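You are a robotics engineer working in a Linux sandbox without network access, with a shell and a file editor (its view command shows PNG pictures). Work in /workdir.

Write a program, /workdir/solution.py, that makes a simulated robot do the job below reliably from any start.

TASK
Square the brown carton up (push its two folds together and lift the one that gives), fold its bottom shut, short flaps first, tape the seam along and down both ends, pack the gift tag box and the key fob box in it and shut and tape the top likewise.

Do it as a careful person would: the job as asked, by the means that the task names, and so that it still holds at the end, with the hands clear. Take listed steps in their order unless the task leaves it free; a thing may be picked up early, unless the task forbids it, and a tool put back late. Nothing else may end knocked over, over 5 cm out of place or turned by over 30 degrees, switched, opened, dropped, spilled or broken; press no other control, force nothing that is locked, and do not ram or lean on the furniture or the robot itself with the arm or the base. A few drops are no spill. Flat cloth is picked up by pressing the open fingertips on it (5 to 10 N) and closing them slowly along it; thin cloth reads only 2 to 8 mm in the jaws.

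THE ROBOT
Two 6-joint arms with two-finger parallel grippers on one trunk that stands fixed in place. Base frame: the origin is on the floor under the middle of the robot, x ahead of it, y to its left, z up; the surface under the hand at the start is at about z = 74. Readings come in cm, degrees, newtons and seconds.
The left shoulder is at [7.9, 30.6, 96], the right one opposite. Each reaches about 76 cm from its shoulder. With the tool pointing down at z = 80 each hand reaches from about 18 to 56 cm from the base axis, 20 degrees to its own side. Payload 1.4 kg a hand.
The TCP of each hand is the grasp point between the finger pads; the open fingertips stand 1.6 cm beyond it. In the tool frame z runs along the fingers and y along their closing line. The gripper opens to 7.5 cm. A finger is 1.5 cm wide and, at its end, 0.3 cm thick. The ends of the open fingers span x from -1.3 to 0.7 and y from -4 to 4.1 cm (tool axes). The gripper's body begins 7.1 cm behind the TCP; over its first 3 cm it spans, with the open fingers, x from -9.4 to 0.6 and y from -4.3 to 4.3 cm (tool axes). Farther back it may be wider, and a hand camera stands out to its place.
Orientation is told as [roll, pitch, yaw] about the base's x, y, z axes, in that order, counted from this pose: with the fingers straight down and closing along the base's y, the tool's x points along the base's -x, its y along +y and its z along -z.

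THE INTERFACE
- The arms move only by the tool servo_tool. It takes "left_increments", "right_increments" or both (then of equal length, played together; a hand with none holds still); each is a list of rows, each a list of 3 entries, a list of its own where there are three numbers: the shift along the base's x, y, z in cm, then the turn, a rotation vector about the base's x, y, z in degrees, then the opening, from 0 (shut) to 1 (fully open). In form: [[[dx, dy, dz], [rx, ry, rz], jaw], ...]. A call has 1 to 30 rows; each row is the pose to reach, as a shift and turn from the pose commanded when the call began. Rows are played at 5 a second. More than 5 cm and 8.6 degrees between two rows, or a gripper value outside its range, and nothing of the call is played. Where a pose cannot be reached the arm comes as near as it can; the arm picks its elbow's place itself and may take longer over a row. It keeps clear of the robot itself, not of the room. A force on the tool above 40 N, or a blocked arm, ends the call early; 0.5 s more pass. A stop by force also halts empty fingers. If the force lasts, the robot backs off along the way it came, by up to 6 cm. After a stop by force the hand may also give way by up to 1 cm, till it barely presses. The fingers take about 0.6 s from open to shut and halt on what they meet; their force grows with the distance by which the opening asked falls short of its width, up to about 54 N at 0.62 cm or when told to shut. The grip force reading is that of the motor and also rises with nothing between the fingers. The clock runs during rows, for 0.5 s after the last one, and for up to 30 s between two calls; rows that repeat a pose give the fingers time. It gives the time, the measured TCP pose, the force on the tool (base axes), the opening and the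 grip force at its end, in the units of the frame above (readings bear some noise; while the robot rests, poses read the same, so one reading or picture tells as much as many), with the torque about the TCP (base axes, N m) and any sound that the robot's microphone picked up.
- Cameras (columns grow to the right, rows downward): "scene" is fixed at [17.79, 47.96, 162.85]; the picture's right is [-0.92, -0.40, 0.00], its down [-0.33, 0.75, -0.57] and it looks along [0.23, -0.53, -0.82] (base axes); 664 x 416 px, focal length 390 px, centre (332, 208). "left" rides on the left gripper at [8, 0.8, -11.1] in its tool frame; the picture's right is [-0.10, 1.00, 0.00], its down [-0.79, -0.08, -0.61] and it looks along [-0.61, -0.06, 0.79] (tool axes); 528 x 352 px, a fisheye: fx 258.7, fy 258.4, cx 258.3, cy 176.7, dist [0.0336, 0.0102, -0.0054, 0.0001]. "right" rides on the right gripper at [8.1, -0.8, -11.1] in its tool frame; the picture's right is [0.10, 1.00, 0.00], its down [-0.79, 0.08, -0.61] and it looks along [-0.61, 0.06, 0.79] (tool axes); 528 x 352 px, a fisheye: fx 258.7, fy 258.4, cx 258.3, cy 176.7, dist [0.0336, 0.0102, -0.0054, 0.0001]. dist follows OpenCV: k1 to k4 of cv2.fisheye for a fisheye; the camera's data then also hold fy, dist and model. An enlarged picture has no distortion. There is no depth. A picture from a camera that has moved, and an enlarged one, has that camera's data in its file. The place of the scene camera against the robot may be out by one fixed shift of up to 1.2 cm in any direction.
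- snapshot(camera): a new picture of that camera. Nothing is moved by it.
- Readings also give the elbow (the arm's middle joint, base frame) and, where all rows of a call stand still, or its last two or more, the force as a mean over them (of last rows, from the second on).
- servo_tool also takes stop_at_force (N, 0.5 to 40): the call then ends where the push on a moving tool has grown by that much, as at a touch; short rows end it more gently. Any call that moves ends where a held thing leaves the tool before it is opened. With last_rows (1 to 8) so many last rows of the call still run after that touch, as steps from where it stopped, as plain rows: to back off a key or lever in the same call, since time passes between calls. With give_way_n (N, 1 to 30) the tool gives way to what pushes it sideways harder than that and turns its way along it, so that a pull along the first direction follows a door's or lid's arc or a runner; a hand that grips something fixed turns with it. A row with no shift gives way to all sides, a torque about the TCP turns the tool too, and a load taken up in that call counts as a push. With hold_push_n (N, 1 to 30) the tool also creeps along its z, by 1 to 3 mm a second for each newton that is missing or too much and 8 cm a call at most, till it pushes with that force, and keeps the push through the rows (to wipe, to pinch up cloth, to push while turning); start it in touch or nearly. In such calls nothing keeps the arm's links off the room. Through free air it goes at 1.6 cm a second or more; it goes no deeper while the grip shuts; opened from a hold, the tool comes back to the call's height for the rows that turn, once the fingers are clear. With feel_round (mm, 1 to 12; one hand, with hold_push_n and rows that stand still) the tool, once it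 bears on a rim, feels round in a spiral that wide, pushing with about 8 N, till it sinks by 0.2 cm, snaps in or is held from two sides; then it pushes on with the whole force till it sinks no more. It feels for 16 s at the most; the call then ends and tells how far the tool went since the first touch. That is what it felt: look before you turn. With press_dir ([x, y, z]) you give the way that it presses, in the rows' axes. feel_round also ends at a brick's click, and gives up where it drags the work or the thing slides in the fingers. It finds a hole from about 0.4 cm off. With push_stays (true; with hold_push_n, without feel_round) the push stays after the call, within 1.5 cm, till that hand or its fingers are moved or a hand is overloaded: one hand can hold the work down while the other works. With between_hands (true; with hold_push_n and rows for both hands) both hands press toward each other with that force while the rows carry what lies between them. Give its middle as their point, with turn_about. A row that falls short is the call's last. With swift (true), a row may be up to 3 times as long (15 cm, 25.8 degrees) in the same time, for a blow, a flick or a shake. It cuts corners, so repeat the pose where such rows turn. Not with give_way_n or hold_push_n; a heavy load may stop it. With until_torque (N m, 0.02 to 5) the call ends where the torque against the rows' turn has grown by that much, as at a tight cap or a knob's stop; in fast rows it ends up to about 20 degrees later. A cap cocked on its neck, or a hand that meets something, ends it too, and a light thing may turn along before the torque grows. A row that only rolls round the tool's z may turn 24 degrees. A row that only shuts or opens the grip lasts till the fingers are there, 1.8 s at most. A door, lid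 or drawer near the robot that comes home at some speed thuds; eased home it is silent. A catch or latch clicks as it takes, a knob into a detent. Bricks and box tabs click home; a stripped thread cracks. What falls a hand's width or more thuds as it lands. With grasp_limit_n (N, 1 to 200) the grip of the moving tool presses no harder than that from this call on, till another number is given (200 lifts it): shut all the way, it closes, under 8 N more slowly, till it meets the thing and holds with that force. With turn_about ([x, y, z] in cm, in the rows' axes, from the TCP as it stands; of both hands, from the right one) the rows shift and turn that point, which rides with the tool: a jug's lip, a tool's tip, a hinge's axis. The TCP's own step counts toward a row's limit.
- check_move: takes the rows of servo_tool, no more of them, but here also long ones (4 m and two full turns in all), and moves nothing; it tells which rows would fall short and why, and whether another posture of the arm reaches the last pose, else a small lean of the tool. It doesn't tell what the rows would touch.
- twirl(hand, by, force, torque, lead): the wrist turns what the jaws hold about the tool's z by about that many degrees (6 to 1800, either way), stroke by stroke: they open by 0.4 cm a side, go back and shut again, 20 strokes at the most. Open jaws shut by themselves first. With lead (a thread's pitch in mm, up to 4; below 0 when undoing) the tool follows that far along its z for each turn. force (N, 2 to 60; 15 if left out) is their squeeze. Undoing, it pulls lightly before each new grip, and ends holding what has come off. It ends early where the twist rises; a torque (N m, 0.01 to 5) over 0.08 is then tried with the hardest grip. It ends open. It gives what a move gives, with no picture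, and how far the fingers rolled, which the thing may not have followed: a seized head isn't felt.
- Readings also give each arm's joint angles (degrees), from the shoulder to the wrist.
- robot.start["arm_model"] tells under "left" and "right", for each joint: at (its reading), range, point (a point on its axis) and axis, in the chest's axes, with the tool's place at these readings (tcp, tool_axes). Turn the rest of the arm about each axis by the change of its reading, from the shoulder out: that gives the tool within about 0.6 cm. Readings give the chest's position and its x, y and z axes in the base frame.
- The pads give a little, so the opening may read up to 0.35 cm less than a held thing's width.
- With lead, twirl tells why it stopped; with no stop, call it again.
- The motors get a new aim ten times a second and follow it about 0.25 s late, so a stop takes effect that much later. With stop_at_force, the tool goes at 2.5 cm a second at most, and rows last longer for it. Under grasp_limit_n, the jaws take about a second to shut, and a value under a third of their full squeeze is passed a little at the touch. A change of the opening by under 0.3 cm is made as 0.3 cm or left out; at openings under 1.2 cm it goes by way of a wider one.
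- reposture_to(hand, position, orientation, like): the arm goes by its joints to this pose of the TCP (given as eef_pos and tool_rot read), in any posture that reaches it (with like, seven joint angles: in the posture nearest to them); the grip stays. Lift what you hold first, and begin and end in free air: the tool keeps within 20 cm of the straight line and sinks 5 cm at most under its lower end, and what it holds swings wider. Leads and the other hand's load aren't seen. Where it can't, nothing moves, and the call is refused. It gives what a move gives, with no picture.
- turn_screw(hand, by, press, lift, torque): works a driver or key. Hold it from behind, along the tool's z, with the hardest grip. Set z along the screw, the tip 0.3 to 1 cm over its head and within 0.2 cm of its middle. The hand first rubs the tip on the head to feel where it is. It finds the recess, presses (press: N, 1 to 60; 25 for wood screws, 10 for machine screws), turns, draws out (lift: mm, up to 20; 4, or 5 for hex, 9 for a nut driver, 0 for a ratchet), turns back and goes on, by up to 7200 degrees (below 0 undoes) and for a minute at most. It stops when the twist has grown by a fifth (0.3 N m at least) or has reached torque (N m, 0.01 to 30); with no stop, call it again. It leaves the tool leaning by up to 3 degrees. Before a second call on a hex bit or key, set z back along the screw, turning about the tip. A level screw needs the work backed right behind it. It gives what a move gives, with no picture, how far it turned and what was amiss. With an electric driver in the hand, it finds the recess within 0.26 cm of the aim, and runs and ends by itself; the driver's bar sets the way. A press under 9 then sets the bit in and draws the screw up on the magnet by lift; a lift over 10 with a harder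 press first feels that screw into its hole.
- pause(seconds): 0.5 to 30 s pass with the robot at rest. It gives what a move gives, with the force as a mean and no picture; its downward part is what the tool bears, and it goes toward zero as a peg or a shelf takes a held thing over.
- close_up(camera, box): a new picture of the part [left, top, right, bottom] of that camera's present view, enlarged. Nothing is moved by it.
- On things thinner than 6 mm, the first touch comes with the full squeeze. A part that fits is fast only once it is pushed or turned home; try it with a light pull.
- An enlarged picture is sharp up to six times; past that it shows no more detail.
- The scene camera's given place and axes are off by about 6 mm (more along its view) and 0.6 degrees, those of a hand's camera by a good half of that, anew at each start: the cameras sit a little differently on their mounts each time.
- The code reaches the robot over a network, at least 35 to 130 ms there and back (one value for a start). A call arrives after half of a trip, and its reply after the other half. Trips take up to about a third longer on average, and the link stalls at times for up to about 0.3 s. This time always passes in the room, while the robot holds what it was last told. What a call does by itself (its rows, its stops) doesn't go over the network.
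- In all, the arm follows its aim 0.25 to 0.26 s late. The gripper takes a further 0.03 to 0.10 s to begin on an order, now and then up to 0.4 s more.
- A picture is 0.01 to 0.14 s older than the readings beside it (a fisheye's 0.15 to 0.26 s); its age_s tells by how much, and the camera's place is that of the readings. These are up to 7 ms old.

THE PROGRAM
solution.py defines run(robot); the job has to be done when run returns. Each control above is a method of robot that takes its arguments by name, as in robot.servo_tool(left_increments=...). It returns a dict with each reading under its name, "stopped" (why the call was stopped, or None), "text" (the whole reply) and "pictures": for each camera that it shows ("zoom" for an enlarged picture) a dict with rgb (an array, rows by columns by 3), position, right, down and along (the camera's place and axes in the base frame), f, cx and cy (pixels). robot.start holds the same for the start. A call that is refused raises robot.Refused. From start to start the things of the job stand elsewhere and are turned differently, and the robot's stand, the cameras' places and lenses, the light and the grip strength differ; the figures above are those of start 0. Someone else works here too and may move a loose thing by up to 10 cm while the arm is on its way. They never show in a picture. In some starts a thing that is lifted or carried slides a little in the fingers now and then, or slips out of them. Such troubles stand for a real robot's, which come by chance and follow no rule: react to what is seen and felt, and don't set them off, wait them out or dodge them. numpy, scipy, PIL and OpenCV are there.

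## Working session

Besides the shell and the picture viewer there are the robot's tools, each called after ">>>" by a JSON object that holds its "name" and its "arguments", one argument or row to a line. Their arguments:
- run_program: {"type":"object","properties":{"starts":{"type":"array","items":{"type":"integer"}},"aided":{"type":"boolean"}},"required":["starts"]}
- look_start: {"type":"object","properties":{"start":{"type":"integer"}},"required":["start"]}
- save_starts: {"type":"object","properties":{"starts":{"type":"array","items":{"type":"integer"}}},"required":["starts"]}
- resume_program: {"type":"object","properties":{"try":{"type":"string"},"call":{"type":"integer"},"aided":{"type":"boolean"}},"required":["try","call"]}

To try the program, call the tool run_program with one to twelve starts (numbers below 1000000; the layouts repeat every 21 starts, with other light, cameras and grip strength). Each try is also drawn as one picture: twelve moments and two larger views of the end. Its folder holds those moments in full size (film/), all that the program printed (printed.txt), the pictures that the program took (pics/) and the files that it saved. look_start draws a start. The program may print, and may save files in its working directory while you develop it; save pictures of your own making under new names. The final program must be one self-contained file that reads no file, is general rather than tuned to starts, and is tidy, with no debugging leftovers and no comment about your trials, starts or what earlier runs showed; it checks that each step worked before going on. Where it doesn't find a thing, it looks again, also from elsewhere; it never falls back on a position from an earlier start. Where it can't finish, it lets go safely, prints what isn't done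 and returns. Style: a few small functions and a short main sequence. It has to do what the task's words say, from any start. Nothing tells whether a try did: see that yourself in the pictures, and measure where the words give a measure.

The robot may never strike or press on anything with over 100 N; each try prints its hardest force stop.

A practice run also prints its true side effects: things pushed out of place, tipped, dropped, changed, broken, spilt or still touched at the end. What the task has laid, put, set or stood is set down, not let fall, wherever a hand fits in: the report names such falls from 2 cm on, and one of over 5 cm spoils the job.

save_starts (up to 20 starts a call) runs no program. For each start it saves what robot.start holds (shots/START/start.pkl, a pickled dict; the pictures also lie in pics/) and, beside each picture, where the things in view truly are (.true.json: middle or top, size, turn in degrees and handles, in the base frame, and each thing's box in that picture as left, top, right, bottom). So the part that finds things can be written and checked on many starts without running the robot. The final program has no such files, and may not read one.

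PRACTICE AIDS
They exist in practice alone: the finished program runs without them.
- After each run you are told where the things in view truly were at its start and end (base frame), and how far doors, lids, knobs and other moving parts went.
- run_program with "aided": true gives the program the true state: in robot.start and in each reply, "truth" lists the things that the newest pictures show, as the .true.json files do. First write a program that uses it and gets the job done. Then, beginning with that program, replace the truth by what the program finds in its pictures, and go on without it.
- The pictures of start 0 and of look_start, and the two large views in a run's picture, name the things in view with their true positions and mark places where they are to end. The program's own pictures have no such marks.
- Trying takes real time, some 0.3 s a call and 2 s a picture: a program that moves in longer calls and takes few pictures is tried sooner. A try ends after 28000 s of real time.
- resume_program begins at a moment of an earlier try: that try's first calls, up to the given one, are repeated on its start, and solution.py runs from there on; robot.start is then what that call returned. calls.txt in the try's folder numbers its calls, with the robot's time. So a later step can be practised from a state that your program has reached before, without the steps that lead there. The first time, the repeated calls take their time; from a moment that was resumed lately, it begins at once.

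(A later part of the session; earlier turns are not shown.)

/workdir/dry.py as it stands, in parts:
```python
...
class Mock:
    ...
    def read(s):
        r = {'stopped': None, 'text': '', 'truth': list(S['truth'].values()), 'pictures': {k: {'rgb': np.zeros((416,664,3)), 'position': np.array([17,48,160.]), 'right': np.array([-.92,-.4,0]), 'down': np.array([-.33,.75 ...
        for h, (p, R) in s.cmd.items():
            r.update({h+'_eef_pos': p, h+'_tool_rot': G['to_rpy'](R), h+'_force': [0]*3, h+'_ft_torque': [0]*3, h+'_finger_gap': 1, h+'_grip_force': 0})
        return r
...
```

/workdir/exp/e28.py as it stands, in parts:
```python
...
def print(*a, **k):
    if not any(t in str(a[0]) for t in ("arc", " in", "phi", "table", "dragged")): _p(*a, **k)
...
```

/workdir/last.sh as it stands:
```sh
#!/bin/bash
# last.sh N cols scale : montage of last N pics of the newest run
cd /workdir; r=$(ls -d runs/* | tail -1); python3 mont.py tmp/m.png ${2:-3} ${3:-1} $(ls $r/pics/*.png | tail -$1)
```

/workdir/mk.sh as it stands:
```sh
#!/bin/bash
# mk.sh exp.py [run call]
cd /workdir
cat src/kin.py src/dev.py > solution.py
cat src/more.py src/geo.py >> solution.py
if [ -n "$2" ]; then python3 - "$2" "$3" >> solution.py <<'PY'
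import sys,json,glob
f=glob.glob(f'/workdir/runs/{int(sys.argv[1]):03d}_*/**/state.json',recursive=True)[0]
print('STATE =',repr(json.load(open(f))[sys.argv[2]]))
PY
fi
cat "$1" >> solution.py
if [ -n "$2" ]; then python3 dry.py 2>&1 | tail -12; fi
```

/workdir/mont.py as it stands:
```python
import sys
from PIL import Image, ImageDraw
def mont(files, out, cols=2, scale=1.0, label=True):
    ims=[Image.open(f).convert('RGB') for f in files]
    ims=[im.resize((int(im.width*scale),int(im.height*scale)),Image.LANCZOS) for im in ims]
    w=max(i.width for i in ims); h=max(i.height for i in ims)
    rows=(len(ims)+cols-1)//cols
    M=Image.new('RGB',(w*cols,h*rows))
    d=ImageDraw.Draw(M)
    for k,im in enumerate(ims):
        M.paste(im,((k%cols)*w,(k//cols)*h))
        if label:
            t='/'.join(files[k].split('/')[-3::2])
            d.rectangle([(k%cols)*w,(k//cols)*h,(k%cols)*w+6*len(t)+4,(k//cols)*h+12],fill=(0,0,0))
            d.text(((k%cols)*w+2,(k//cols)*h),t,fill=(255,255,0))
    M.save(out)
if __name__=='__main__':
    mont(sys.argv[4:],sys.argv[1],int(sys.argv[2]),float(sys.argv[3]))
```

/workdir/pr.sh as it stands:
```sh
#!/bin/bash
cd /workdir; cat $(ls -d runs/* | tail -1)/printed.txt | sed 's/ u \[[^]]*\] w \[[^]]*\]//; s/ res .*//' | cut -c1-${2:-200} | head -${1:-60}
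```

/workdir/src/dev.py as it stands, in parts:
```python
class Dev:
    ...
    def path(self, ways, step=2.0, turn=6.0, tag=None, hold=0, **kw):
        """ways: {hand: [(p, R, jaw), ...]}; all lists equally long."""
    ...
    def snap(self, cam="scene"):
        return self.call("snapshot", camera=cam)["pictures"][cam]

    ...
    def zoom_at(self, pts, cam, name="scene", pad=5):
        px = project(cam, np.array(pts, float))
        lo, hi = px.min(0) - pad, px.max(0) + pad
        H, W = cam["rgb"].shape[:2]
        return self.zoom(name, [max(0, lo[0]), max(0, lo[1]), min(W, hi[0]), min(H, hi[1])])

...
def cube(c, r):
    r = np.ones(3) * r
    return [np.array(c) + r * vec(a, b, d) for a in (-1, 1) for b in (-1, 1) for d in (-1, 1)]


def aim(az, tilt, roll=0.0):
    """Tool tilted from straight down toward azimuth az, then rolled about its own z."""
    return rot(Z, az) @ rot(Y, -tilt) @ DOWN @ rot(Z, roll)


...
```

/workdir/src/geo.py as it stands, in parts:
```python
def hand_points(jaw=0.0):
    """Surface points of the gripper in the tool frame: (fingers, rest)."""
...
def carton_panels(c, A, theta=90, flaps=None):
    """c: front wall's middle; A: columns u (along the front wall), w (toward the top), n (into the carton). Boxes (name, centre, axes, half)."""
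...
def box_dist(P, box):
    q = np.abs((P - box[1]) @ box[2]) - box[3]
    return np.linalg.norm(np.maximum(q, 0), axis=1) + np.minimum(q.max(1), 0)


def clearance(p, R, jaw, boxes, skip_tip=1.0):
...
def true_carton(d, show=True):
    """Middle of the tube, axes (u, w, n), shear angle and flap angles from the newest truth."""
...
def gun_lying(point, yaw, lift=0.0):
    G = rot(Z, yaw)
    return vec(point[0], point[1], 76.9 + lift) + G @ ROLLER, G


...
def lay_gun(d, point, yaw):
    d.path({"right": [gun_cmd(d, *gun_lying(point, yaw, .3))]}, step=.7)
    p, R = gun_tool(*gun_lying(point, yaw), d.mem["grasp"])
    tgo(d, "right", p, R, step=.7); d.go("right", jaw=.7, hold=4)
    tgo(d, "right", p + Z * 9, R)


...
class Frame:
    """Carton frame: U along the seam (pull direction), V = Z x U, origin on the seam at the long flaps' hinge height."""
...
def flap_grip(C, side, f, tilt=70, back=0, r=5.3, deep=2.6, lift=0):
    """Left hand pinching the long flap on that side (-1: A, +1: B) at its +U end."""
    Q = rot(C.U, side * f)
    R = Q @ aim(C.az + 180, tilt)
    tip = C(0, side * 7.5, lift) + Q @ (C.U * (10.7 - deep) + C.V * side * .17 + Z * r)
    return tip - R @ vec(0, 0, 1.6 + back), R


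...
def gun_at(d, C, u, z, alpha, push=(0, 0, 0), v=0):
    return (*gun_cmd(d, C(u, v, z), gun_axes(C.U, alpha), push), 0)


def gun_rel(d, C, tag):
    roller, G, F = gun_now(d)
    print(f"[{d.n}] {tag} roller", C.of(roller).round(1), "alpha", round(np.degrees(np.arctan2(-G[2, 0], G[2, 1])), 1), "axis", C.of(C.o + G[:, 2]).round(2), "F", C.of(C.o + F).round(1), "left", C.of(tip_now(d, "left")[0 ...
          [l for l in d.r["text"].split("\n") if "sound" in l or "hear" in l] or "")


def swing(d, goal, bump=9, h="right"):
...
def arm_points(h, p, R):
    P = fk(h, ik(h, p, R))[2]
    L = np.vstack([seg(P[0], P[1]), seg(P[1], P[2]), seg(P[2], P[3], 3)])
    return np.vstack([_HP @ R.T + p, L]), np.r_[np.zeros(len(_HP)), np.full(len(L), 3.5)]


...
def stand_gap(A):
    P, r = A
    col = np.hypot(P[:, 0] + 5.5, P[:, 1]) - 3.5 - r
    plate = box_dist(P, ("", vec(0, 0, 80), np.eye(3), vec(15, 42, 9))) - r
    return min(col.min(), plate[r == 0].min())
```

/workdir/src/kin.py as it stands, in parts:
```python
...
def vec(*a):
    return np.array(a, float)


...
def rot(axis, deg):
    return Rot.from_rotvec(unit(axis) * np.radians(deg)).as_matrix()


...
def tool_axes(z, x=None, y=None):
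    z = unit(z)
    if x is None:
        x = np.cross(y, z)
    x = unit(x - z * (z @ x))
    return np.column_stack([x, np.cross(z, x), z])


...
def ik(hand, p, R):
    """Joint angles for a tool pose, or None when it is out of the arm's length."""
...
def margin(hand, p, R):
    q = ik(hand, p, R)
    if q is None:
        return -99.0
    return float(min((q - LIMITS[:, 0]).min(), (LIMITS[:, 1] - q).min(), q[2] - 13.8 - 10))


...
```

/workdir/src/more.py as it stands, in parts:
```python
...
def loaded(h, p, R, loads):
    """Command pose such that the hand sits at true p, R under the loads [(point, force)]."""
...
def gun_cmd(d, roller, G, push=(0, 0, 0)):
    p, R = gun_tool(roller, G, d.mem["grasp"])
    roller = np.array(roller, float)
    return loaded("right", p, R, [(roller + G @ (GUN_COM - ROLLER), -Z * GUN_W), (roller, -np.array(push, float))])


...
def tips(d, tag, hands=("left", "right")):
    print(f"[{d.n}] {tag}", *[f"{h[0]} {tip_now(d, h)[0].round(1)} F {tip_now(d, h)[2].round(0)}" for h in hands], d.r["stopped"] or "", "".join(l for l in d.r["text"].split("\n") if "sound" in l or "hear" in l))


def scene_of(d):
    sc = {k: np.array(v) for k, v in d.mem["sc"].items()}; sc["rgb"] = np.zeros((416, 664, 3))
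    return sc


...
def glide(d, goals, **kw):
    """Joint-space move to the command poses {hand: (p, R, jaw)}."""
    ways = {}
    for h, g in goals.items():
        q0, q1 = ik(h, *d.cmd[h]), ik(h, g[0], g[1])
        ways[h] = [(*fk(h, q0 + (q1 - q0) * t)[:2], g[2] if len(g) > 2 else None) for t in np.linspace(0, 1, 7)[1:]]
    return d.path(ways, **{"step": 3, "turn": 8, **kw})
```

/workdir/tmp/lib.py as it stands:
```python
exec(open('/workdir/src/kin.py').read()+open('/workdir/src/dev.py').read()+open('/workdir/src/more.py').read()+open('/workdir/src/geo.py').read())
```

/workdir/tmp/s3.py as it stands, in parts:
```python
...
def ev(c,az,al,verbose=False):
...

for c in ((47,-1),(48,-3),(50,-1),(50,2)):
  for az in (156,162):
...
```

View /workdir/tmp/m.png

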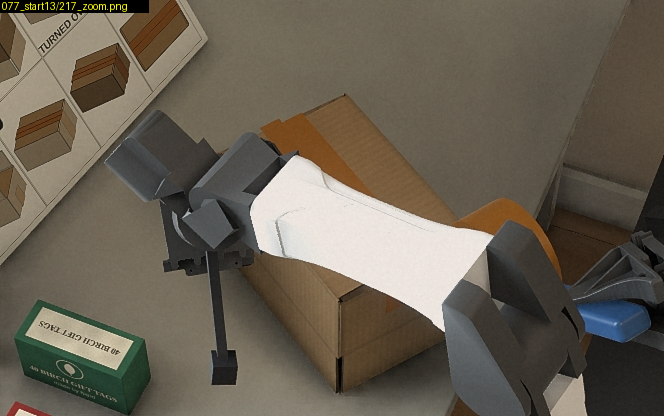

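```bash
cd /workdir; cat > exp/e50.py <<'EOF'
SID = 13
def run(robot):
    d = Dev(robot)
    C = Frame(*d.mem["C"]); sc = scene_of(d)
    glide(d, {"left": (vec(42, 40, 97), aim(0, 30))})
    d.zoom_at(cube(C(3, 0, -3), 12), sc)
    d.path({"right": [gun_at(d, C, 15, -4, 40)]}, step=1); gun_rel(d, C, "back")
    for al in (44, 52, 58, 64, 70, 78):
        a = np.radians(al)
        u = 11.1 + max(1.2, 2.5 * np.sin(a) - 1.2 * np.cos(a))
        r = d.path({"right": [gun_at(d, C, u, -6.5, al)]}, step=.5); gun_rel(d, C, f"tilt {al}")
        if r["stopped"] or "snap" in r["text"].split("truth")[0]: break
    true_carton(d)
    for u, z in ((14.5, -5.7), (16, -5.7), (18, -5), (20, -3), (21, 0), (21, 4)):
        d.path({"right": [gun_at(d, C, u, z, al)]}, step=1); gun_rel(d, C, f"off {u}")
    true_carton(d)
    d.zoom_at(cube(C(3, 0, -3), 12), sc)
EOF
./mk.sh exp/e50.py 77 168
```

```text
dry ok, calls to 184
```

>>> {"name": "resume_program", "arguments": {
  "try": "runs/077_start13",
  "call": 168,
  "aided": true
}}

```text
start 13: the program ran to its end; ended at 367 s after 16 calls; force stops 0; side effects: tape gun is still touched; picture: runs/079_start13/film.png
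truly, at the start (base frame, cm): brown carton middle [45.3, -11.9, 74.2], turned -90.0 degrees; gift tag box middle [62.5, 8.4, 77.7], turned -69.0 degrees; brown carton inside top [40.9, -11.9, 81.8], turned -90.0 degrees; key fob box middle [48.1, 21.5, 77.0], turned -135.0 degrees; brown carton back bottom flap middle [36.4, -26.9, 75.1], turned to 0.0 degrees (shut 90.0, open 0.0); brown carton back wall middle [45.3, -26.9, 75.1], turned to 178.0 degrees (shut 90.0, open 0.0); brown carton back top flap middle [54.2, -27.0, 75.1], turned to 0.0 degrees (shut 90.0, open 0.0); blue tape gun middle [59.5, -46.9, 76.9], turned -22.0 degrees
truly, at the end (base frame, cm): brown carton middle [42.8, -9.8, 86.6], turned -31.0 degrees; gift tag box middle [64.8, 18.5, 77.7], turned -91.0 degrees; brown carton inside top [46.8, -3.3, 91.1], turned -31.0 degrees; key fob box middle [62.5, 29.4, 77.0], turned -91.0 degrees; blue tape gun middle [27.9, 8.8, 110.2], turned -32.0 degrees; brown carton left bottom flap middle [40.6, 0.3, 90.5], turned to 102.2 degrees (shut 90.0, open 0.0); brown carton left wall middle [37.5, 2.4, 86.6], turned to 87.4 degrees (shut 90.0, open 0.0); brown carton front bottom flap middle [44.8, -6.6, 91.7], turned to 90.4 degrees (shut 90.0, open 0.0); brown carton back bottom flap middle [49.4, -0.3, 91.7], turned to 90.6 degrees (shut 90.0, open 0.0); brown carton back wall middle [51.3, 2.9, 86.6], turned to 92.6 degrees (shut 90.0, open 0.0); brown carton left top flap middle [37.6, 2.3, 78.2], turned to 1.1 degrees (shut 90.0, open 0.0); brown carton right bottom flap middle [53.5, -7.2, 90.5], turned to 102.2 degrees (shut 90.0, open 0.0); brown carton back top flap middle [51.3, 2.9, 77.8], turned to 1.0 degrees (shut 90.0, open 0.0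)
truly, parts that move: brown carton back bottom flap turns from 90 (shut) to 0 (open) degrees: 0 at the start, 0 to 90.7 on the way, 90.6 at the end; brown carton back wall turns from 90 (shut) to 0 (open) degrees: 178 at the start, 92.6 to 178 on the way, 92.6 at the end; brown carton back top flap turns from 90 (shut) to 0 (open) degrees: 0 at the start, 0 to 1 on the way, 1 at the end; brown carton front bottom flap turns from 90 (shut) to 0 (open) degrees: 90.5 at the start, 90.4 to 90.5 on the way, 90.4 at the end; brown carton left bottom flap turns from 90 (shut) to 0 (open) degrees: 102.7 at the start, 102.2 to 102.7 on the way, 102.2 at the end; brown carton left wall turns from 90 (shut) to 0 (open) degrees: 87.4 at the start, 87.4 to 87.4 on the way, 87.4 at the end; brown carton left top flap turns from 90 (shut) to 0 (open) degrees: 1.1 at the start, 1.1 to 1.1 on the way, 1.1 at the end; brown carton right bottom flap turns from 90 (shut) to 0 (open) degrees: 102.6 at the start, 102.2 to 102.6 on the way, 102.2 at the end
[171] back roller [15.2 -0.  -4. ] alpha 40.2 axis [ 0.    1.   -0.01] F [0.9 0.8 0.9] left [ 24.4 -34.    3.3]  
[172] tilt 44 roller [12.4 -0.1 -6.5] alpha 44.0 axis [ 0.  1. -0.] F [0.4 0.4 0.5] left [ 24.4 -34.    3.3]  
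[173] tilt 52 roller [12.7 -0.3 -6.6] alpha 52.2 axis [-0.    1.   -0.01] F [-0.1 -0.5  0.1] left [ 24.4 -34.    3.3]  
[174] tilt 58 roller [13.  -0.5 -6.5] alpha 58.4 axis [-0.01  1.   -0.01] F [-0.4 -1.5 -1. ] left [ 24.4 -34.    3.3]  
[175] tilt 64 roller [13.4 -0.5 -6.4] alpha 64.6 axis [-0.    1.   -0.01] F [ 0.2 -0.5 -0. ] left [ 24.4 -34.    3.3]  
[176] tilt 70 roller [13.6 -0.6 -6.3] alpha 70.5 axis [-0.01  1.   -0.02] F [ 0.1 -1.  -0.5] left [ 24.4 -34.    3.3]  
[177] tilt 78 roller [13.7 -0.8 -6. ] alpha 78.3 axis [-0.01  1.   -0.02] F [ 0.2 -0.9 -0.3] left [ 24.4 -34.    3.3]  
   [177] carton [47.1 -3.4 86.6] u [ 0.85 -0.52 -0.  ] w [-0.  0. -1.] th 87.4 {'FBF': 90.4, 'RBF': 102.2, 'BBF': 90.6, 'LBF': 102.2} res 0.06 10
[178] off 14.5 roller [14.6 -0.  -6.1] alpha 78.1 axis [-0.  1. -0.] F [-0.2 -2.3 -2.7] left [ 24.4 -34.    3.3]  
[179] off 16 roller [16.1 -0.2 -5.6] alpha 78.2 axis [-0.    1.   -0.01] F [ 0.1 -0.3 -0.2] left [ 24.4 -34.    3.3]  
[180] off 18 roller [18.1 -0.2 -5. ] alpha 78.2 axis [-0.    1.   -0.01] F [-0.  -1.  -0.8] left [ 24.4 -34.    3.3]  ['heard: snap']
[181] off 20 roller [20.1 -0.3 -2.8] alpha 78.3 axis [-0.    1.   -0.01] F [ 0.  -0.8 -0.4] left [ 24.4 -34.    3.3]  
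[182] off 21 roller [21.1 -0.4  0.2] alpha 78.4 axis [ 0.    1.   -0.01] F [ 0.1 -0.7 -0.4] left [ 24.4 -34.    3.3]  
[183] off 21 roller [21.1 -0.4  4.2] alpha 78.4 axis [ 0.    1.   -0.01] F [ 0.  -0.9 -0.5] left [ 24.4 -34.    3.3]  
   [183] carton [47.1 -3.4 86.6] u [ 0.85 -0.52 -0.  ] w [-0.  0. -1.] th 87.4 {'FBF': 90.4, 'RBF': 102.2, 'BBF': 90.6, 'LBF': 102.2} res 0.06 9
```

```bash
cd /workdir; ./pr.sh 2; ./last.sh 2 2 1
```

```text
[171] back roller [15.2 -0.  -4. ] alpha 40.2 axis [ 0.    1.   -0.01] F [0.9 0.8 0.9] left [ 24.4 -34.    3.3]  
[172] tilt 44 roller [12.4 -0.1 -6.5] alpha 44.0 axis [ 0.  1. -0.] F [0.4 0.4 0.5] left [ 24.4 -34.    3.3]  
```

View /workdir/tmp/m.png

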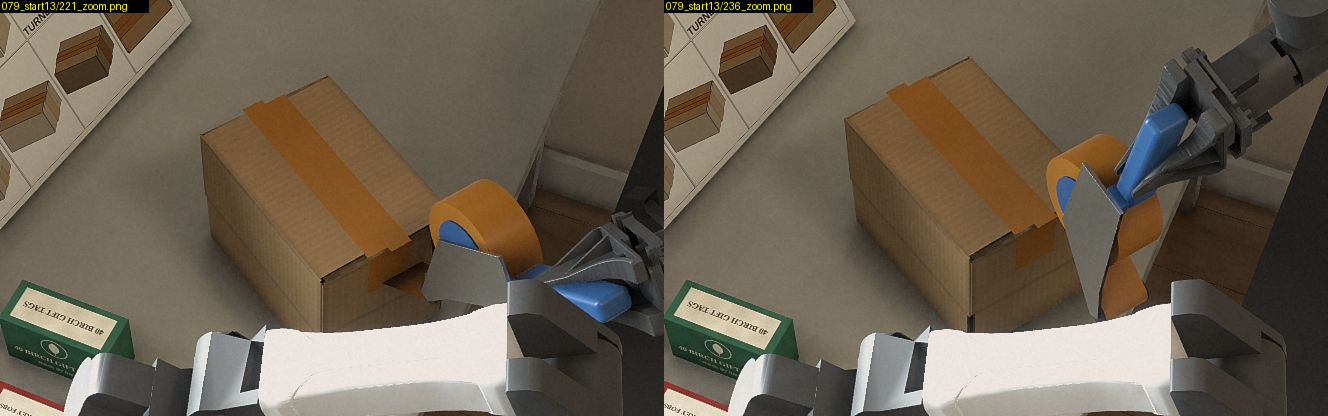

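```bash
cd /workdir
cat > tmp/s4.py <<'EOF'
s=open('/workdir/tmp/s3.py').read(); exec(s[:s.index("for c in ((47")])
for c in ((45,2),(47,2),(48,5),(50,4)):
  for az in (168,174,180):
    for al,beta in ((42,10),(42,20)):
        r=ev(c,az,al)
        if r: print(c,az,al,beta,' | '.join(k+' '+' '.join(str(np.round(r[k,z],0).astype(int).tolist()) for z in (86.65,79.4)) for k in ('h1','g1','g2','h2','st')).replace(', ',','))
print()
for zc in (86.65,79.4):
  for c in ((44,0),(47,-1)):
    for az in (90,112,135,150,165,180):
        C=Frame(vec(*c,zc),az); out=[]
        for side in (-1,1):
            for tilt in (55,70):
                ms=[margin('left',*flap_grip(C,side,f,tilt=tilt)) for f in (0,40,60,80)]+[margin('left',*flap_grip(C,side,0,tilt=tilt,back=5))]
                st=min(stand_gap(arm_points('left',*flap_grip(C,side,f,tilt=tilt,back=5*(f==0)))) for f in (0,40,80)) if min(ms)>-90 else -9
                out.append(f"{'AB'[side>0]}{tilt} {min(ms):4.0f} ({ms[2]:3.0f}) st{st:3.0f}")
        print(zc,c,az,' | '.join(out))
EOF
python3 tmp/s4.py
```

```text
(45, 2) 168 42 10 h1 [32,20] [47,20] | g1 28 28 | g2 25 17 | h2 [10,50,-60,35] [10,65,-60,35] | st 9 3
(45, 2) 174 42 10 h1 [30,20] [45,20] | g1 19 23 | g2 19 9 | h2 [10,51,-60,35] [10,65,-60,35] | st 8 4
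(47, 2) 168 42 10 h1 [29,20] [45,20] | g1 23 27 | g2 26 18 | h2 [9,47,-60,35] [10,62,-60,35] | st 10 4
(48, 5) 168 42 10 h1 [31,20] [47,20] | g1 8 30 | g2 32 24 | h2 [8,46,-60,35] [10,61,-60,35] | st 11 4

86.65 (44, 0) 90 A55    7 ( 34) st 13 | A70   11 ( 28) st 17 | B55  -99 (-99) st -9 | B70  -58 (-21) st 20
86.65 (44, 0) 112 A55    3 ( 24) st  6 | A70   -3 ( 20) st  8 | B55    5 ( 15) st 14 | B70    9 ( 15) st 10
86.65 (44, 0) 135 A55   12 ( 28) st  4 | A70   -3 ( 17) st  3 | B55   22 ( 32) st 11 | B70    5 ( 23) st  5
86.65 (44, 0) 150 A55   20 ( 30) st  3 | A70    6 ( 24) st  2 | B55   10 ( 27) st  8 | B70   -3 ( 17) st  5
86.65 (44, 0) 165 A55    5 ( 17) st  4 | A70   16 ( 22) st  2 | B55    4 ( 23) st  6 | B70   -5 ( 17) st  4
86.65 (44, 0) 180 A55  -39 (  2) st  4 | A70    2 (  9) st  3 | B55    4 ( 26) st  5 | B70    1 ( 26) st  2
86.65 (47, -1) 90 A55  -99 ( 40) st -9 | A70   11 ( 29) st 20 | B55  -99 (-99) st -9 | B70  -99 (-33) st -9
86.65 (47, -1) 112 A55    7 ( 30) st  9 | A70    2 ( 27) st 11 | B55    4 ( 15) st 16 | B70    9 ( 16) st 13
86.65 (47, -1) 135 A55   14 ( 34) st  5 | A70    2 ( 23) st  5 | B55   23 ( 32) st 12 | B70    9 ( 31) st  7
86.65 (47, -1) 150 A55   24 ( 33) st  5 | A70    9 ( 30) st  4 | B55   15 ( 34) st 10 | B70    2 ( 24) st  5
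86.65 (47, -1) 165 A55    7 ( 19) st  5 | A70   20 ( 26) st  3 | B55    8 ( 30) st  8 | B70    0 ( 24) st  5
86.65 (47, -1) 180 A55  -45 (  8) st  7 | A70    3 ( 10) st  4 | B55    8 ( 32) st  7 | B70    5 ( 31) st  4
79.4 (44, 0) 90 A55  -10 ( 30) st 12 | A70   -6 ( 26) st 16 | B55  -99 (-99) st -9 | B70  -99 (-10) st -9
79.4 (44, 0) 112 A55  -20 ( 18) st  5 | A70  -25 (  3) st  7 | B55    5 ( 15) st 10 | B70    9 ( 15) st  9
79.4 (44, 0) 135 A55   -8 ( 24) st  0 | A70  -25 ( -1) st  1 | B55    9 ( 32) st  4 | B70  -14 (  8) st  1
79.4 (44, 0) 150 A55   12 ( 30) st -0 | A70  -13 ( 10) st -1 | B55   -9 ( 23) st  3 | B70  -26 ( -2) st -1
79.4 (44, 0) 165 A55    5 ( 17) st  0 | A70    7 ( 22) st -2 | B55  -19 ( 18) st  3 | B70  -28 ( -1) st -2
79.4 (44, 0) 180 A55  -32 ( 15) st  2 | A70    2 (  9) st -1 | B55  -18 ( 20) st  3 | B70  -19 ( 10) st -1
79.4 (47, -1) 90 A55   -3 ( 34) st 15 | A70    1 ( 29) st 19 | B55  -99 (-99) st -9 | B70  -99 (-19) st -9
79.4 (47, -1) 112 A55  -12 ( 22) st  8 | A70  -17 (  8) st 10 | B55    4 ( 15) st 13 | B70    9 ( 16) st 12
79.4 (47, -1) 135 A55   -3 ( 28) st  3 | A70  -18 (  4) st  4 | B55   14 ( 32) st  6 | B70   -7 ( 14) st  4
79.4 (47, -1) 150 A55   13 ( 33) st  3 | A70   -8 ( 13) st  2 | B55   -2 ( 29) st  4 | B70  -17 (  4) st  1
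79.4 (47, -1) 165 A55    7 ( 19) st  3 | A70    9 ( 26) st  1 | B55  -11 ( 22) st  4 | B70  -20 (  4) st  1
79.4 (47, -1) 180 A55  -38 ( 15) st  4 | A70    3 ( 10) st  2 | B55  -11 ( 24) st  4 | B70  -13 ( 13) st  2
```

```bash
cd /workdir; cat > tmp/s5.py <<'EOF'
exec(open('/workdir/tmp/lib.py').read())
def sq(h,mid,half,cone,ang):
    s=1 if h=='left' else -1; a=np.radians(ang)
    R=rot(Y,cone)@tool_axes(vec(np.sin(a),-s*np.cos(a),0),x=vec(np.cos(a),s*np.sin(a),0))
    return mid+Y*s*half-R@vec(-.6,0,1.6),R
H=np.vstack(hand_points(.6))
for x in (42,46):
 for ang in (8,12):
  for z in (80.4,85.5,91.5):
    out=[]
    for cone in (0,15,30,60,90,105,120):
        p,R=sq('left',vec(x,0,z),7.85,cone,ang); q=ik('left',p,R)
        out.append(f"{cone}: m{margin('left',p,R):3.0f} q5 {q[4]:3.0f} q4 {q[3]:4.0f} low {(H@R.T+p)[:,2].min()-74:4.1f}")
    print(x,ang,z,' | '.join(out))
EOF
python3 tmp/s5.py
```

```text
42 8 80.4 0: m-25 q5  73 q4 -113 low  1.6 | 15: m-14 q5  73 q4 -102 low  1.7 | 30: m -2 q5  74 q4  -90 low  0.4 | 60: m 12 q5  76 q4  -61 low -2.0 | 90: m  9 q5  79 q4  -30 low -2.2 | 105: m  7 q5  81 q4  -15 low -2.4 | 120: m  5 q5  83 q4    1 low -2.0
42 8 85.5 0: m-19 q5  73 q4 -107 low  6.7 | 15: m -6 q5  73 q4  -94 low  6.8 | 30: m  8 q5  74 q4  -80 low  5.5 | 60: m 12 q5  76 q4  -50 low  3.1 | 90: m  9 q5  79 q4  -21 low  2.9 | 105: m  7 q5  81 q4   -6 low  2.7 | 120: m  5 q5  83 q4    9 low  3.1
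42 8 91.5 0: m -7 q5  73 q4  -95 low 12.7 | 15: m  7 q5  73 q4  -81 low 12.8 | 30: m 14 q5  74 q4  -66 low 11.5 | 60: m 12 q5  76 q4  -36 low  9.1 | 90: m  9 q5  79 q4   -8 low  8.9 | 105: m  7 q5  81 q4    6 low  8.7 | 120: m  5 q5  83 q4   20 low  9.1
42 12 80.4 0: m-28 q5  68 q4 -116 low  1.6 | 15: m-15 q5  68 q4 -103 low  1.8 | 30: m -0 q5  69 q4  -88 low  1.0 | 60: m 16 q5  72 q4  -53 low -1.1 | 90: m 12 q5  76 q4  -17 low -1.1 | 105: m 10 q5  78 q4    2 low -1.4 | 120: m  8 q5  80 q4   22 low -1.1
42 12 85.5 0: m-21 q5  68 q4 -109 low  6.7 | 15: m -7 q5  68 q4  -95 low  6.9 | 30: m 10 q5  69 q4  -78 low  6.1 | 60: m 16 q5  72 q4  -42 low  4.0 | 90: m 12 q5  76 q4   -7 low  4.0 | 105: m 10 q5  78 q4   11 low  3.7 | 120: m  8 q5  80 q4   30 low  4.0
42 12 91.5 0: m -9 q5  68 q4  -97 low 12.7 | 15: m  8 q5  68 q4  -80 low 12.9 | 30: m 19 q5  69 q4  -62 low 12.1 | 60: m 16 q5  72 q4  -27 low 10.0 | 90: m 12 q5  76 q4    6 low 10.0 | 105: m 10 q5  78 q4   22 low  9.7 | 120: m  8 q5  80 q4   40 low 10.0
46 8 80.4 0: m-16 q5  74 q4 -104 low  1.6 | 15: m -5 q5  74 q4  -93 low  1.7 | 30: m  8 q5  75 q4  -80 low  0.4 | 60: m 11 q5  77 q4  -51 low -2.0 | 90: m  8 q5  80 q4  -20 low -2.2 | 105: m  7 q5  81 q4   -4 low -2.4 | 120: m  5 q5  83 q4   14 low -2.0
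46 8 85.5 0: m-10 q5  74 q4  -98 low  6.7 | 15: m  2 q5  74 q4  -86 low  6.8 | 30: m 13 q5  75 q4  -72 low  5.5 | 60: m 11 q5  77 q4  -42 low  3.1 | 90: m  8 q5  80 q4  -11 low  2.9 | 105: m  7 q5  81 q4    4 low  2.7 | 120: m  5 q5  83 q4   21 low  3.1
46 8 91.5 0: m  0 q5  74 q4  -88 low 12.7 | 15: m 14 q5  74 q4  -74 low 12.8 | 30: m 13 q5  75 q4  -59 low 11.5 | 60: m 11 q5  77 q4  -29 low  9.1 | 90: m  8 q5  80 q4   -0 low  8.9 | 105: m  7 q5  81 q4   15 low  8.7 | 120: m  5 q5  83 q4   31 low  9.1
46 12 80.4 0: m-18 q5  69 q4 -106 low  1.6 | 15: m -5 q5  69 q4  -93 low  1.8 | 30: m 10 q5  70 q4  -78 low  1.0 | 60: m 15 q5  73 q4  -44 low -1.1 | 90: m 12 q5  76 q4   -7 low -1.1 | 105: m 10 q5  78 q4   13 low -1.4 | 120: m  8 q5  80 q4   34 low -1.1
46 12 85.5 0: m-12 q5  69 q4 -100 low  6.7 | 15: m  2 q5  69 q4  -86 low  6.9 | 30: m 18 q5  70 q4  -69 low  6.1 | 60: m 15 q5  73 q4  -34 low  4.0 | 90: m 12 q5  76 q4    2 low  4.0 | 105: m 10 q5  78 q4   21 low  3.7 | 120: m  8 q5  80 q4   41 low  4.0
46 12 91.5 0: m -2 q5  69 q4  -90 low 12.7 | 15: m 15 q5  69 q4  -73 low 12.9 | 30: m 18 q5  70 q4  -56 low 12.1 | 60: m 15 q5  73 q4  -21 low 10.0 | 90: m 12 q5  76 q4   13 low 10.0 | 105: m 10 q5  78 q4   31 low  9.7 | 120: m  8 q5  80 q4   51 low 10.0
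```

```bash
cd /workdir; cat >> src/geo.py <<'EOF'


def clamp(mid, half, cone, ang, gap=0.0, F=0.0, jaw=0.6):
    out = {}
    for h, s in (("left", 1), ("right", -1)):
        a = np.radians(ang)
        R = rot(Y, cone) @ tool_axes(vec(np.sin(a), -s * np.cos(a), 0), x=vec(np.cos(a), s * np.sin(a), 0))
        tip = mid + Y * s * (half + gap)
        out[h] = (*loaded(h, tip - R @ vec(-0.6 if ang < 30 else .6, 0, 1.6), R, [(tip, Y * s * F)]), jaw)
    return out


def both(d, ws, **kw):
    return d.path({h: [w[h] for w in ws] for h in ws[0]}, **kw)


def quarter(d, mid, half, corner, x1, cone0, sign, F=6, ang=13):
    """corner: (x, z) from mid of the lowest edge to clear, z below and x on the side that goes down."""
    both(d, [clamp(mid, half, cone0, ang, gap=.8)], step=1)
    both(d, [clamp(mid, half, cone0, ang, F=F)], step=.7); tips(d, "grip")
    for part in ((0, 15, 30, 45), (60, 75, 90)):
        ws = []
        for phi in part:
            p = vec(mid[0] + (x1 - mid[0]) * phi / 90, 0, 74.9 + corner[0] * np.sin(np.radians(phi)) + corner[1] * np.cos(np.radians(phi)))
            ws.append(clamp(p, half, cone0 + sign * phi, ang, F=F))
        both(d, ws, step=.8, turn=4); tips(d, f"phi {phi}"); true_carton(d)
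    p[2] -= .95
    both(d, [clamp(p, half, cone0 + sign * 90, ang, F=F)], step=.5)
    both(d, [clamp(p, half, cone0 + sign * 90, ang, gap=1.2)], step=.7); tips(d, "off"); true_carton(d)
    return p
EOF
cat > exp/e51.py <<'EOF'
SID = 13
def run(robot):
    d = Dev(robot)
    C = Frame(*d.mem["C"])
    swing(d, (*gun_cmd(d, *gun_lying((47.1, -44), -100, 9)), 0))
    lay_gun(d, (47.1, -44), -100)
    c, A, th, fl = true_carton(d)
    m = vec(c[0], 0, 86.6)
    glide(d, clamp(m + Z * 3, 7.85, 90, 40, gap=12, jaw=1))
    for gap in (7, 4, 2, .7):
        both(d, [clamp(m, 7.85, 90, 40, gap=gap, jaw=1)], step=.8); true_carton(d)
    both(d, [clamp(m, 7.85, 90, 40, F=3, jaw=1)], step=.5); tips(d, "aligned"); c = true_carton(d)[0]
    both(d, [clamp(m, 7.85, 90, 40, gap=1.5, jaw=1)], step=.8)
    m = vec(c[0], 0, 86.0)
    p = quarter(d, m, 7.85, (11.35, 12.0), 46, 122, -1)
    d.snap()
    m = p + X * 1.5
    both(d, [clamp(m, 7.85, k, 13, gap=1.2) for k in (55, 78, 100, 122)], step=2, turn=7)
    p = quarter(d, m, 7.85, (7.55, 11.35), 46, 122, -1)
    both(d, [clamp(p + Z * 6, 7.85, 45, 25, gap=7)])
    d.snap(); true_carton(d)
EOF
./mk.sh exp/e51.py 79 183
```

```text
dry ok, calls to 212
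```

>>> {"name": "resume_program", "arguments": {
  "try": "runs/079_start13",
  "call": 183,
  "aided": true
}}

```text
start 13: the program ran to its end; ended at 424 s after 29 calls; force stops 0; side effects: none; picture: runs/080_start13/film.png
truly, at the start (base frame, cm): brown carton middle [45.3, -11.9, 74.2], turned -90.0 degrees; gift tag box middle [62.5, 8.4, 77.7], turned -69.0 degrees; brown carton inside top [40.9, -11.9, 81.8], turned -90.0 degrees; key fob box middle [48.1, 21.5, 77.0], turned -135.0 degrees; brown carton back bottom flap middle [36.4, -26.9, 75.1], turned to 0.0 degrees (shut 90.0, open 0.0); brown carton back wall middle [45.3, -26.9, 75.1], turned to 178.0 degrees (shut 90.0, open 0.0); brown carton back top flap middle [54.2, -27.0, 75.1], turned to 0.0 degrees (shut 90.0, open 0.0); blue tape gun middle [59.5, -46.9, 76.9], turned -22.0 degrees
truly, at the end (base frame, cm): brown carton middle [46.0, -7.8, 79.2], turned 177.0 degrees; gift tag box middle [64.8, 18.5, 77.7], turned -91.0 degrees; key fob box middle [62.5, 29.4, 77.0], turned -91.0 degrees; brown carton front top flap middle [45.9, -7.8, 88.1], turned to -0.3 degrees (shut 90.0, open 0.0); brown carton back top flap middle [46.0, 7.5, 88.1], turned to 1.0 degrees (shut 90.0, open 0.0); brown carton back wall middle [46.0, 7.6, 79.2], turned to 92.6 degrees (shut 90.0, open 0.0); brown carton front bottom flap middle [46.1, -4.0, 74.2], turned to 90.3 degrees (shut 90.0, open 0.0); brown carton back bottom flap middle [45.8, 3.8, 74.2], turned to 90.4 degrees (shut 90.0, open 0.0); brown carton right top flap middle [34.8, 0.4, 87.7], turned to -0.0 degrees (shut 90.0, open 0.0); brown carton left top flap middle [57.1, -0.6, 87.7], turned to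 1.0 degrees (shut 90.0, open 0.0); brown carton left wall middle [57.1, -0.6, 79.2], turned to 87.4 degrees (shut 90.0, open 0.0); brown carton right wall middle [34.8, 0.4, 79.2], turned to 87.4 degrees (shut 90.0, open 0.0); brown carton left bottom flap middle [53.4, -0.6, 75.3], turned to 100.8 degrees (shut 90.0, open 0.0); brown carton right bottom flap middle [38.5, 0.4, 75.3], turned to 100.8 degrees (shut 90.0, open 0.0); leaflet middle [86.3, -10.6, 87.3], turned -100.0 degrees; blue tape gun middle [47.3, -53.3, 76.9], turned -100.0 degrees
truly, parts that move: brown carton back bottom flap turns from 90 (shut) to 0 (open) degrees: 0 at the start, 0 to 90.6 on the way, 90.4 at the end; brown carton back wall turns from 90 (shut) to 0 (open) degrees: 178 at the start, 92.6 to 178 on the way, 92.6 at the end; brown carton back top flap turns from 90 (shut) to 0 (open) degrees: 0 at the start, 0 to 1.1 on the way, 1 at the end; brown carton left bottom flap turns from 90 (shut) to 0 (open) degrees: 102.6 at the start, 100.8 to 102.6 on the way, 100.8 at the end; brown carton left wall turns from 90 (shut) to 0 (open) degrees: 87.4 at the start, 87.4 to 87.4 on the way, 87.4 at the end; brown carton front bottom flap turns from 90 (shut) to 0 (open) degrees: 90.4 at the start, 90.3 to 90.4 on the way, 90.3 at the end; brown carton left top flap turns from 90 (shut) to 0 (open) degrees: 1.1 at the start, 1 to 1.1 on the way, 1 at the end; brown carton right bottom flap turns from 90 (shut) to 0 (open) degrees: 102 at the start, 100.8 to 102 on the way, 100.8 at the end
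] u [ 0.85 -0.52 -0.  ] w [-0.  0. -1.] th 87.4 {'FBF': 90.4, 'BBF': 90.6, 'LBF': 102.2} res 0.06 8
   [191] carton [47.3 -2.9 86.6] u [ 0.87 -0.49 -0.  ] w [-0.  0. -1.] th 87.4 {'FBF': 90.4, 'BBF': 90.6, 'LBF': 102.2} res 0.05 8
   [192] carton [48.2 -1.5 86.6] u [ 0.92 -0.4  -0.  ] w [ 0.  0. -1.] th 87.4 {'FBF': 90.4, 'BBF': 90.5, 'LBF': 102.2} res 0.06 8
   [193] carton [48.8 -0.6 86.6] u [ 0.96 -0.29 -0.  ] w [-0.  0. -1.] th 87.4 {'FBF': 90.4, 'BBF': 90.5, 'LBF': 102.2} res 0.06 8
   [194] carton [49.  -0.1 86.6] u [ 1.   -0.07 -0.  ] w [-0.  0. -1.] th 87.4 {'FBF': 90.4, 'BBF': 90.5, 'LBF': 102.2} res 0.06 8
[195] aligned l [47.2  7.9 87.2] F [-0.  4.  1.] r [47.1 -7.9 87.1] F [-0. -4.  0.]  
   [195] carton [48.9 -0.1 86.6] u [ 1. -0. -0.] w [-0. -0. -1.] th 87.4 {'FBF': 90.4, 'BBF': 90.5, 'LBF': 102.2} res 0.05 8
[198] grip l [48.8  7.8 86.1] F [-0.  6.  1.] r [48.6 -7.7 86. ] F [-1. -6.  1.]  
[199] phi 45 l [47.2  7.8 90.9] F [-0.  5. -0.] r [47.4 -7.9 90.8] F [-0. -6. -0.]  
   [199] carton [47.1 -0.1 91.2] u [0.68 0.   0.74] w [ 0.74 -0.02 -0.68] th 87.4 {'FBF': 90.4, 'BBF': 90.5, 'LBF': 102.2} res 0.05 8
[200] phi 90 l [45.8  7.7 85.9] F [-1.  6.  0.] r [46.3 -7.8 86.1] F [-0. -6. -1.]  
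   [200] carton [46.  -0.  86.1] u [-0.06  0.02  1.  ] w [ 1.   -0.04  0.06] th 87.4 {'FBF': 90.4, 'BBF': 90.4, 'LBF': 102.2} res 0.05 8
[202] off l [46.2  9.1 85.1] F [-0.  0.  0.] r [46.2 -9.1 85.1] F [ 0.  0. -0.]  
   [202] carton [45.6 -0.1 85.3] u [0.   0.05 1.  ] w [ 1.   -0.05 -0.  ] th 87.4 {'FBF': 90.4, 'BBF': 90.4, 'LBF': 102.0} res 0.06 8
[206] grip l [47.   7.7 85.4] F [-2.  7.  1.] r [47.5 -7.9 85. ] F [ 1. -5.  0.]  
[207] phi 45 l [46.1  7.6 87.7] F [-2.  6. -0.] r [47.1 -8.  87.9] F [ 1. -5. -0.]  
   [207] carton [45.4 -0.2 86.8] u [-0.68  0.04  0.73] w [ 0.73 -0.    0.68] th 87.4 {'FBF': 90.4, 'RBF': 101.6, 'BBF': 90.4, 'LBF': 101.9} res 0.06 11
[208] phi 90 l [45.5  7.7 81.8] F [-2.  6. -0.] r [46.5 -7.8 82.8] F [ 0. -6.  1.]  
   [208] carton [46.2 -0.1 80.6] u [-1.    0.04  0.02] w [0.02 0.01 1.  ] th 87.4 {'FBF': 90.4, 'RBF': 101.3, 'BBF': 90.4, 'LBF': 101.7} res 0.07 11
[210] off l [46.2  9.1 81.1] F [ 0. -1. -0.] r [46.2 -9.1 81.3] F [0. 0. 0.]  
   [210] carton [46.  -0.1 79.2] u [-1.    0.05  0.  ] w [ 0. -0.  1.] th 87.4 {'FBF': 90.3, 'RBF': 100.8, 'BBF': 90.4, 'LBF': 100.8} res 0.07 11
   [212] carton [46.  -0.1 79.2] u [-1.    0.05  0.  ] w [ 0. -0.  1.] th 87.4 {'FBF': 90.3, 'RBF': 100.8, 'BBF': 90.4, 'LBF': 100.8} res 0.06 12
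```

```bash
cd /workdir; head -8 $(ls -d runs/* | tail -1)/printed.txt | cut -c1-100; ./last.sh 2 2 1
```

```text
   [189] carton [47.1 -3.4 86.6] u [ 0.85 -0.52 -0.  ] w [-0.  0. -1.] th 87.4 {'FBF': 90.4, 'BBF': 
   [191] carton [47.3 -2.9 86.6] u [ 0.87 -0.49 -0.  ] w [-0.  0. -1.] th 87.4 {'FBF': 90.4, 'BBF': 
   [192] carton [48.2 -1.5 86.6] u [ 0.92 -0.4  -0.  ] w [ 0.  0. -1.] th 87.4 {'FBF': 90.4, 'BBF': 
   [193] carton [48.8 -0.6 86.6] u [ 0.96 -0.29 -0.  ] w [-0.  0. -1.] th 87.4 {'FBF': 90.4, 'BBF': 
   [194] carton [49.  -0.1 86.6] u [ 1.   -0.07 -0.  ] w [-0.  0. -1.] th 87.4 {'FBF': 90.4, 'BBF': 
[195] aligned l [47.2  7.9 87.2] F [-0.  4.  1.] r [47.1 -7.9 87.1] F [-0. -4.  0.]  
   [195] carton [48.9 -0.1 86.6] u [ 1. -0. -0.] w [-0. -0. -1.] th 87.4 {'FBF': 90.4, 'BBF': 90.5, 
[198] grip l [48.8  7.8 86.1] F [-0.  6.  1.] r [48.6 -7.7 86. ] F [-1. -6.  1.]  
```

View /workdir/tmp/m.png

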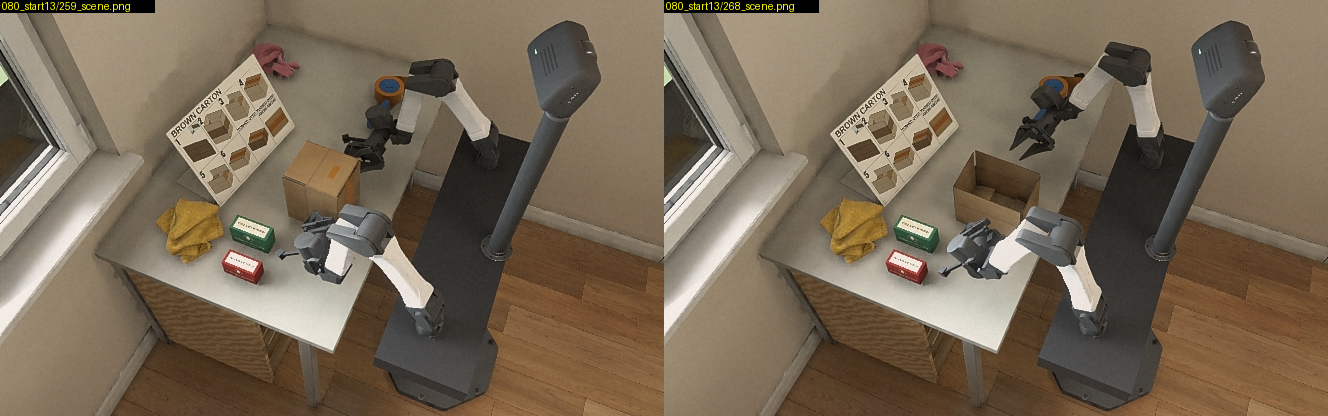

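```bash
cd /workdir
cat > tmp/s6.py <<'EOF'
exec(open('/workdir/tmp/lib.py').read())
def pose(c,az,u,zb,psi,size,off,t,dv=0,t2=0):
    U=rot(Z,az)@X; V=np.cross(Z,U)
    Q=rot(V,psi)@rot(U,-t2)
    b=vec(*c,74+zb)+U*u+V*dv
    p=b+Q@(Z*(size[2]+.1)+V*off)
    R=Q@aim(az-90,t)
    box=np.array([b+Q@(U*a*size[0]/2+V*e*size[1]/2+Z*h*size[2]) for a in (-1,1) for e in (-1,1) for h in np.linspace(0,1,8)])
    return p,R,box
G=(5.2,12.5,7.5); Rr=(5,11,6)
for c,az in (((43,4),88),((42,5),88),((44,2),88)):
    U=rot(Z,az)@X; V=np.cross(Z,U)
    A=np.column_stack([U,Z,V]); 
    B=[b for b in carton_panels(vec(*c,79.4)-V*7.675,A,90,{}) if 'BF' not in b[0]]
    print(c,az)
    for name,size,off,t,dv,ws in (('green',G,3.2,4,0,((-2,19.8,22,6),(-3.5,13,20,3),(-5.5,7,15,0),(-7.0,1.3,12,0))),('red',Rr,2.8,0,.6,((1,19.8,20,8),(0.5,13,16,5),(0,7,10,2),(-.2,1,7,0)))):
        for u,zb,psi,t2 in ws:
            p,R,box=pose(c,az,u,zb,psi,size,off,t,dv,t2)
            print('  ',name,zb,'p',p.round(1),'m %.0f'%margin('left',p,R),ik('left',p,R),clearance(p,R,(size[0]+.7)/7.5,B),'box',min((round(float(box_dist(box,b).min()),1),b[0]) for b in B))
EOF
python3 tmp/s6.py
```

```text
(43, 4) 88
   green 19.8 p [ 39.1   4.8 100.5] m 24 [-28.42  22.21  74.87  63.62  14.66 -30.87] {'fing': (7.6, 'BTF'), 'body': (13.2, 'BTF')} box (1.3, 'BTF')
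   green 13 p [39.4  3.2 94. ] m 33 [-30.42  28.19  80.5   55.23  13.92 -31.63] {'fing': (3.3, 'BTF'), 'body': (7.3, 'BTF')} box (0.9, 'BTF')
   green 7 p [39.7  0.6 88.3] m 34 [-34.18  38.76  75.68  54.03  10.45 -33.76] {'fing': (2.0, 'FTF'), 'body': (3.1, 'FTF')} box (1.2, 'B')
   green 1.3 p [39.6 -1.3 82.7] m 40 [-37.05  46.05  75.68  48.04   7.45 -36.14] {'fing': (1.0, 'LTF'), 'body': (1.7, 'FTF')} box (1.1, 'L')
   red 19.8 p [38.9  7.1 99.1] m 24 [-26.03  22.04  77.61  64.45  14.64 -27.5 ] {'fing': (6.3, 'BTF'), 'body': (12.1, 'BTF')} box (1.5, 'BTF')
   red 13 p [39.2  6.2 92.6] m 31 [-27.9   28.22  82.63  57.44  12.06 -27.84] {'fing': (2.9, 'BTF'), 'body': (6.5, 'BTF')} box (0.9, 'BTF')
   red 7 p [39.4  5.2 86.9] m 33 [-30.57  37.48  80.44  55.49   7.8  -29.19] {'fing': (1.8, 'FTF'), 'body': (2.3, 'FTF')} box (1.2, 'BTF')
   red 1 p [39.6  4.7 81.1] m 37 [-31.64  45.75  80.07  50.71   6.08 -29.82] {'fing': (1.4, 'FTF'), 'body': (1.4, 'BTF')} box (1.4, 'B')
(42, 5) 88
   green 19.8 p [ 38.1   5.8 100.5] m 25 [-27.81  18.99  79.27  62.6   14.86 -30.28] {'fing': (7.6, 'BTF'), 'body': (13.2, 'BTF')} box (1.3, 'BTF')
   green 13 p [38.4  4.2 94. ] m 34 [-29.92  25.07  85.09  53.89  14.06 -31.13] {'fing': (3.3, 'BTF'), 'body': (7.3, 'BTF')} box (0.9, 'BTF')
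   green 7 p [38.7  1.6 88.3] m 36 [-33.82  35.51  81.02  52.    10.52 -33.41] {'fing': (2.0, 'FTF'), 'body': (3.1, 'FTF')} box (1.2, 'B')
   green 1.3 p [38.6 -0.3 82.7] m 42 [-36.8   42.88  81.3   45.61   7.5  -35.89] {'fing': (1.0, 'LTF'), 'body': (1.7, 'FTF')} box (1.1, 'L')
   red 19.8 p [37.9  8.1 99.1] m 25 [-25.33  18.93  81.85  63.5   14.83 -26.8 ] {'fing': (6.3, 'BTF'), 'body': (12.1, 'BTF')} box (1.5, 'BTF')
   red 13 p [38.2  7.2 92.6] m 32 [-27.29  25.19  87.1   56.14  12.18 -27.24] {'fing': (2.9, 'BTF'), 'body': (6.5, 'BTF')} box (0.9, 'BTF')
   red 7 p [38.4  6.2 86.9] m 34 [-30.09  34.43  85.43  53.62   7.86 -28.71] {'fing': (1.8, 'FTF'), 'body': (2.3, 'FTF')} box (1.2, 'BTF')
   red 1 p [38.6  5.7 81.1] m 40 [-31.21  42.83  85.32  48.42   6.11 -29.39] {'fing': (1.4, 'FTF'), 'body': (1.4, 'BTF')} box (1.4, 'B')
(44, 2) 88
   green 19.8 p [ 40.1   2.8 100.5] m 23 [-30.2   26.77  68.35  65.15  14.07 -32.61] {'fing': (7.6, 'BTF'), 'body': (13.2, 'BTF')} box (1.3, 'BTF')
   green 13 p [40.4  1.2 94. ] m 31 [-32.03  32.67  73.67  57.21  13.47 -33.22] {'fing': (3.3, 'BTF'), 'body': (7.3, 'BTF')} box (0.9, 'BTF')
   green 7 p [40.7 -1.4 88.3] m 31 [-35.51  43.66  67.37  57.2   10.18 -35.09] {'fing': (2.0, 'FTF'), 'body': (3.1, 'FTF')} box (1.2, 'B')
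   green 1.3 p [40.6 -3.3 82.7] m 36 [-38.23  50.99  66.72  51.91   7.24 -37.31] {'fing': (1.0, 'LTF'), 'body': (1.7, 'FTF')} box (1.1, 'L')
   red 19.8 p [39.9  5.1 99.1] m 22 [-27.93  26.35  71.49  65.8   14.11 -29.38] {'fing': (6.3, 'BTF'), 'body': (12.1, 'BTF')} box (1.5, 'BTF')
   red 13 p [40.2  4.2 92.6] m 29 [-29.63  32.48  76.14  59.33  11.7  -29.58] {'fing': (2.9, 'BTF'), 'body': (6.5, 'BTF')} box (0.9, 'BTF')
   red 7 p [40.4  3.2 86.9] m 30 [-32.1   41.93  72.96  58.32   7.62 -30.73] {'fing': (1.8, 'FTF'), 'body': (2.3, 'FTF')} box (1.2, 'BTF')
   red 1 p [40.6  2.7 81.1] m 34 [-33.08  50.11  72.1   54.16   5.99 -31.27] {'fing': (1.4, 'FTF'), 'body': (1.4, 'BTF')} box (1.4, 'B')
```

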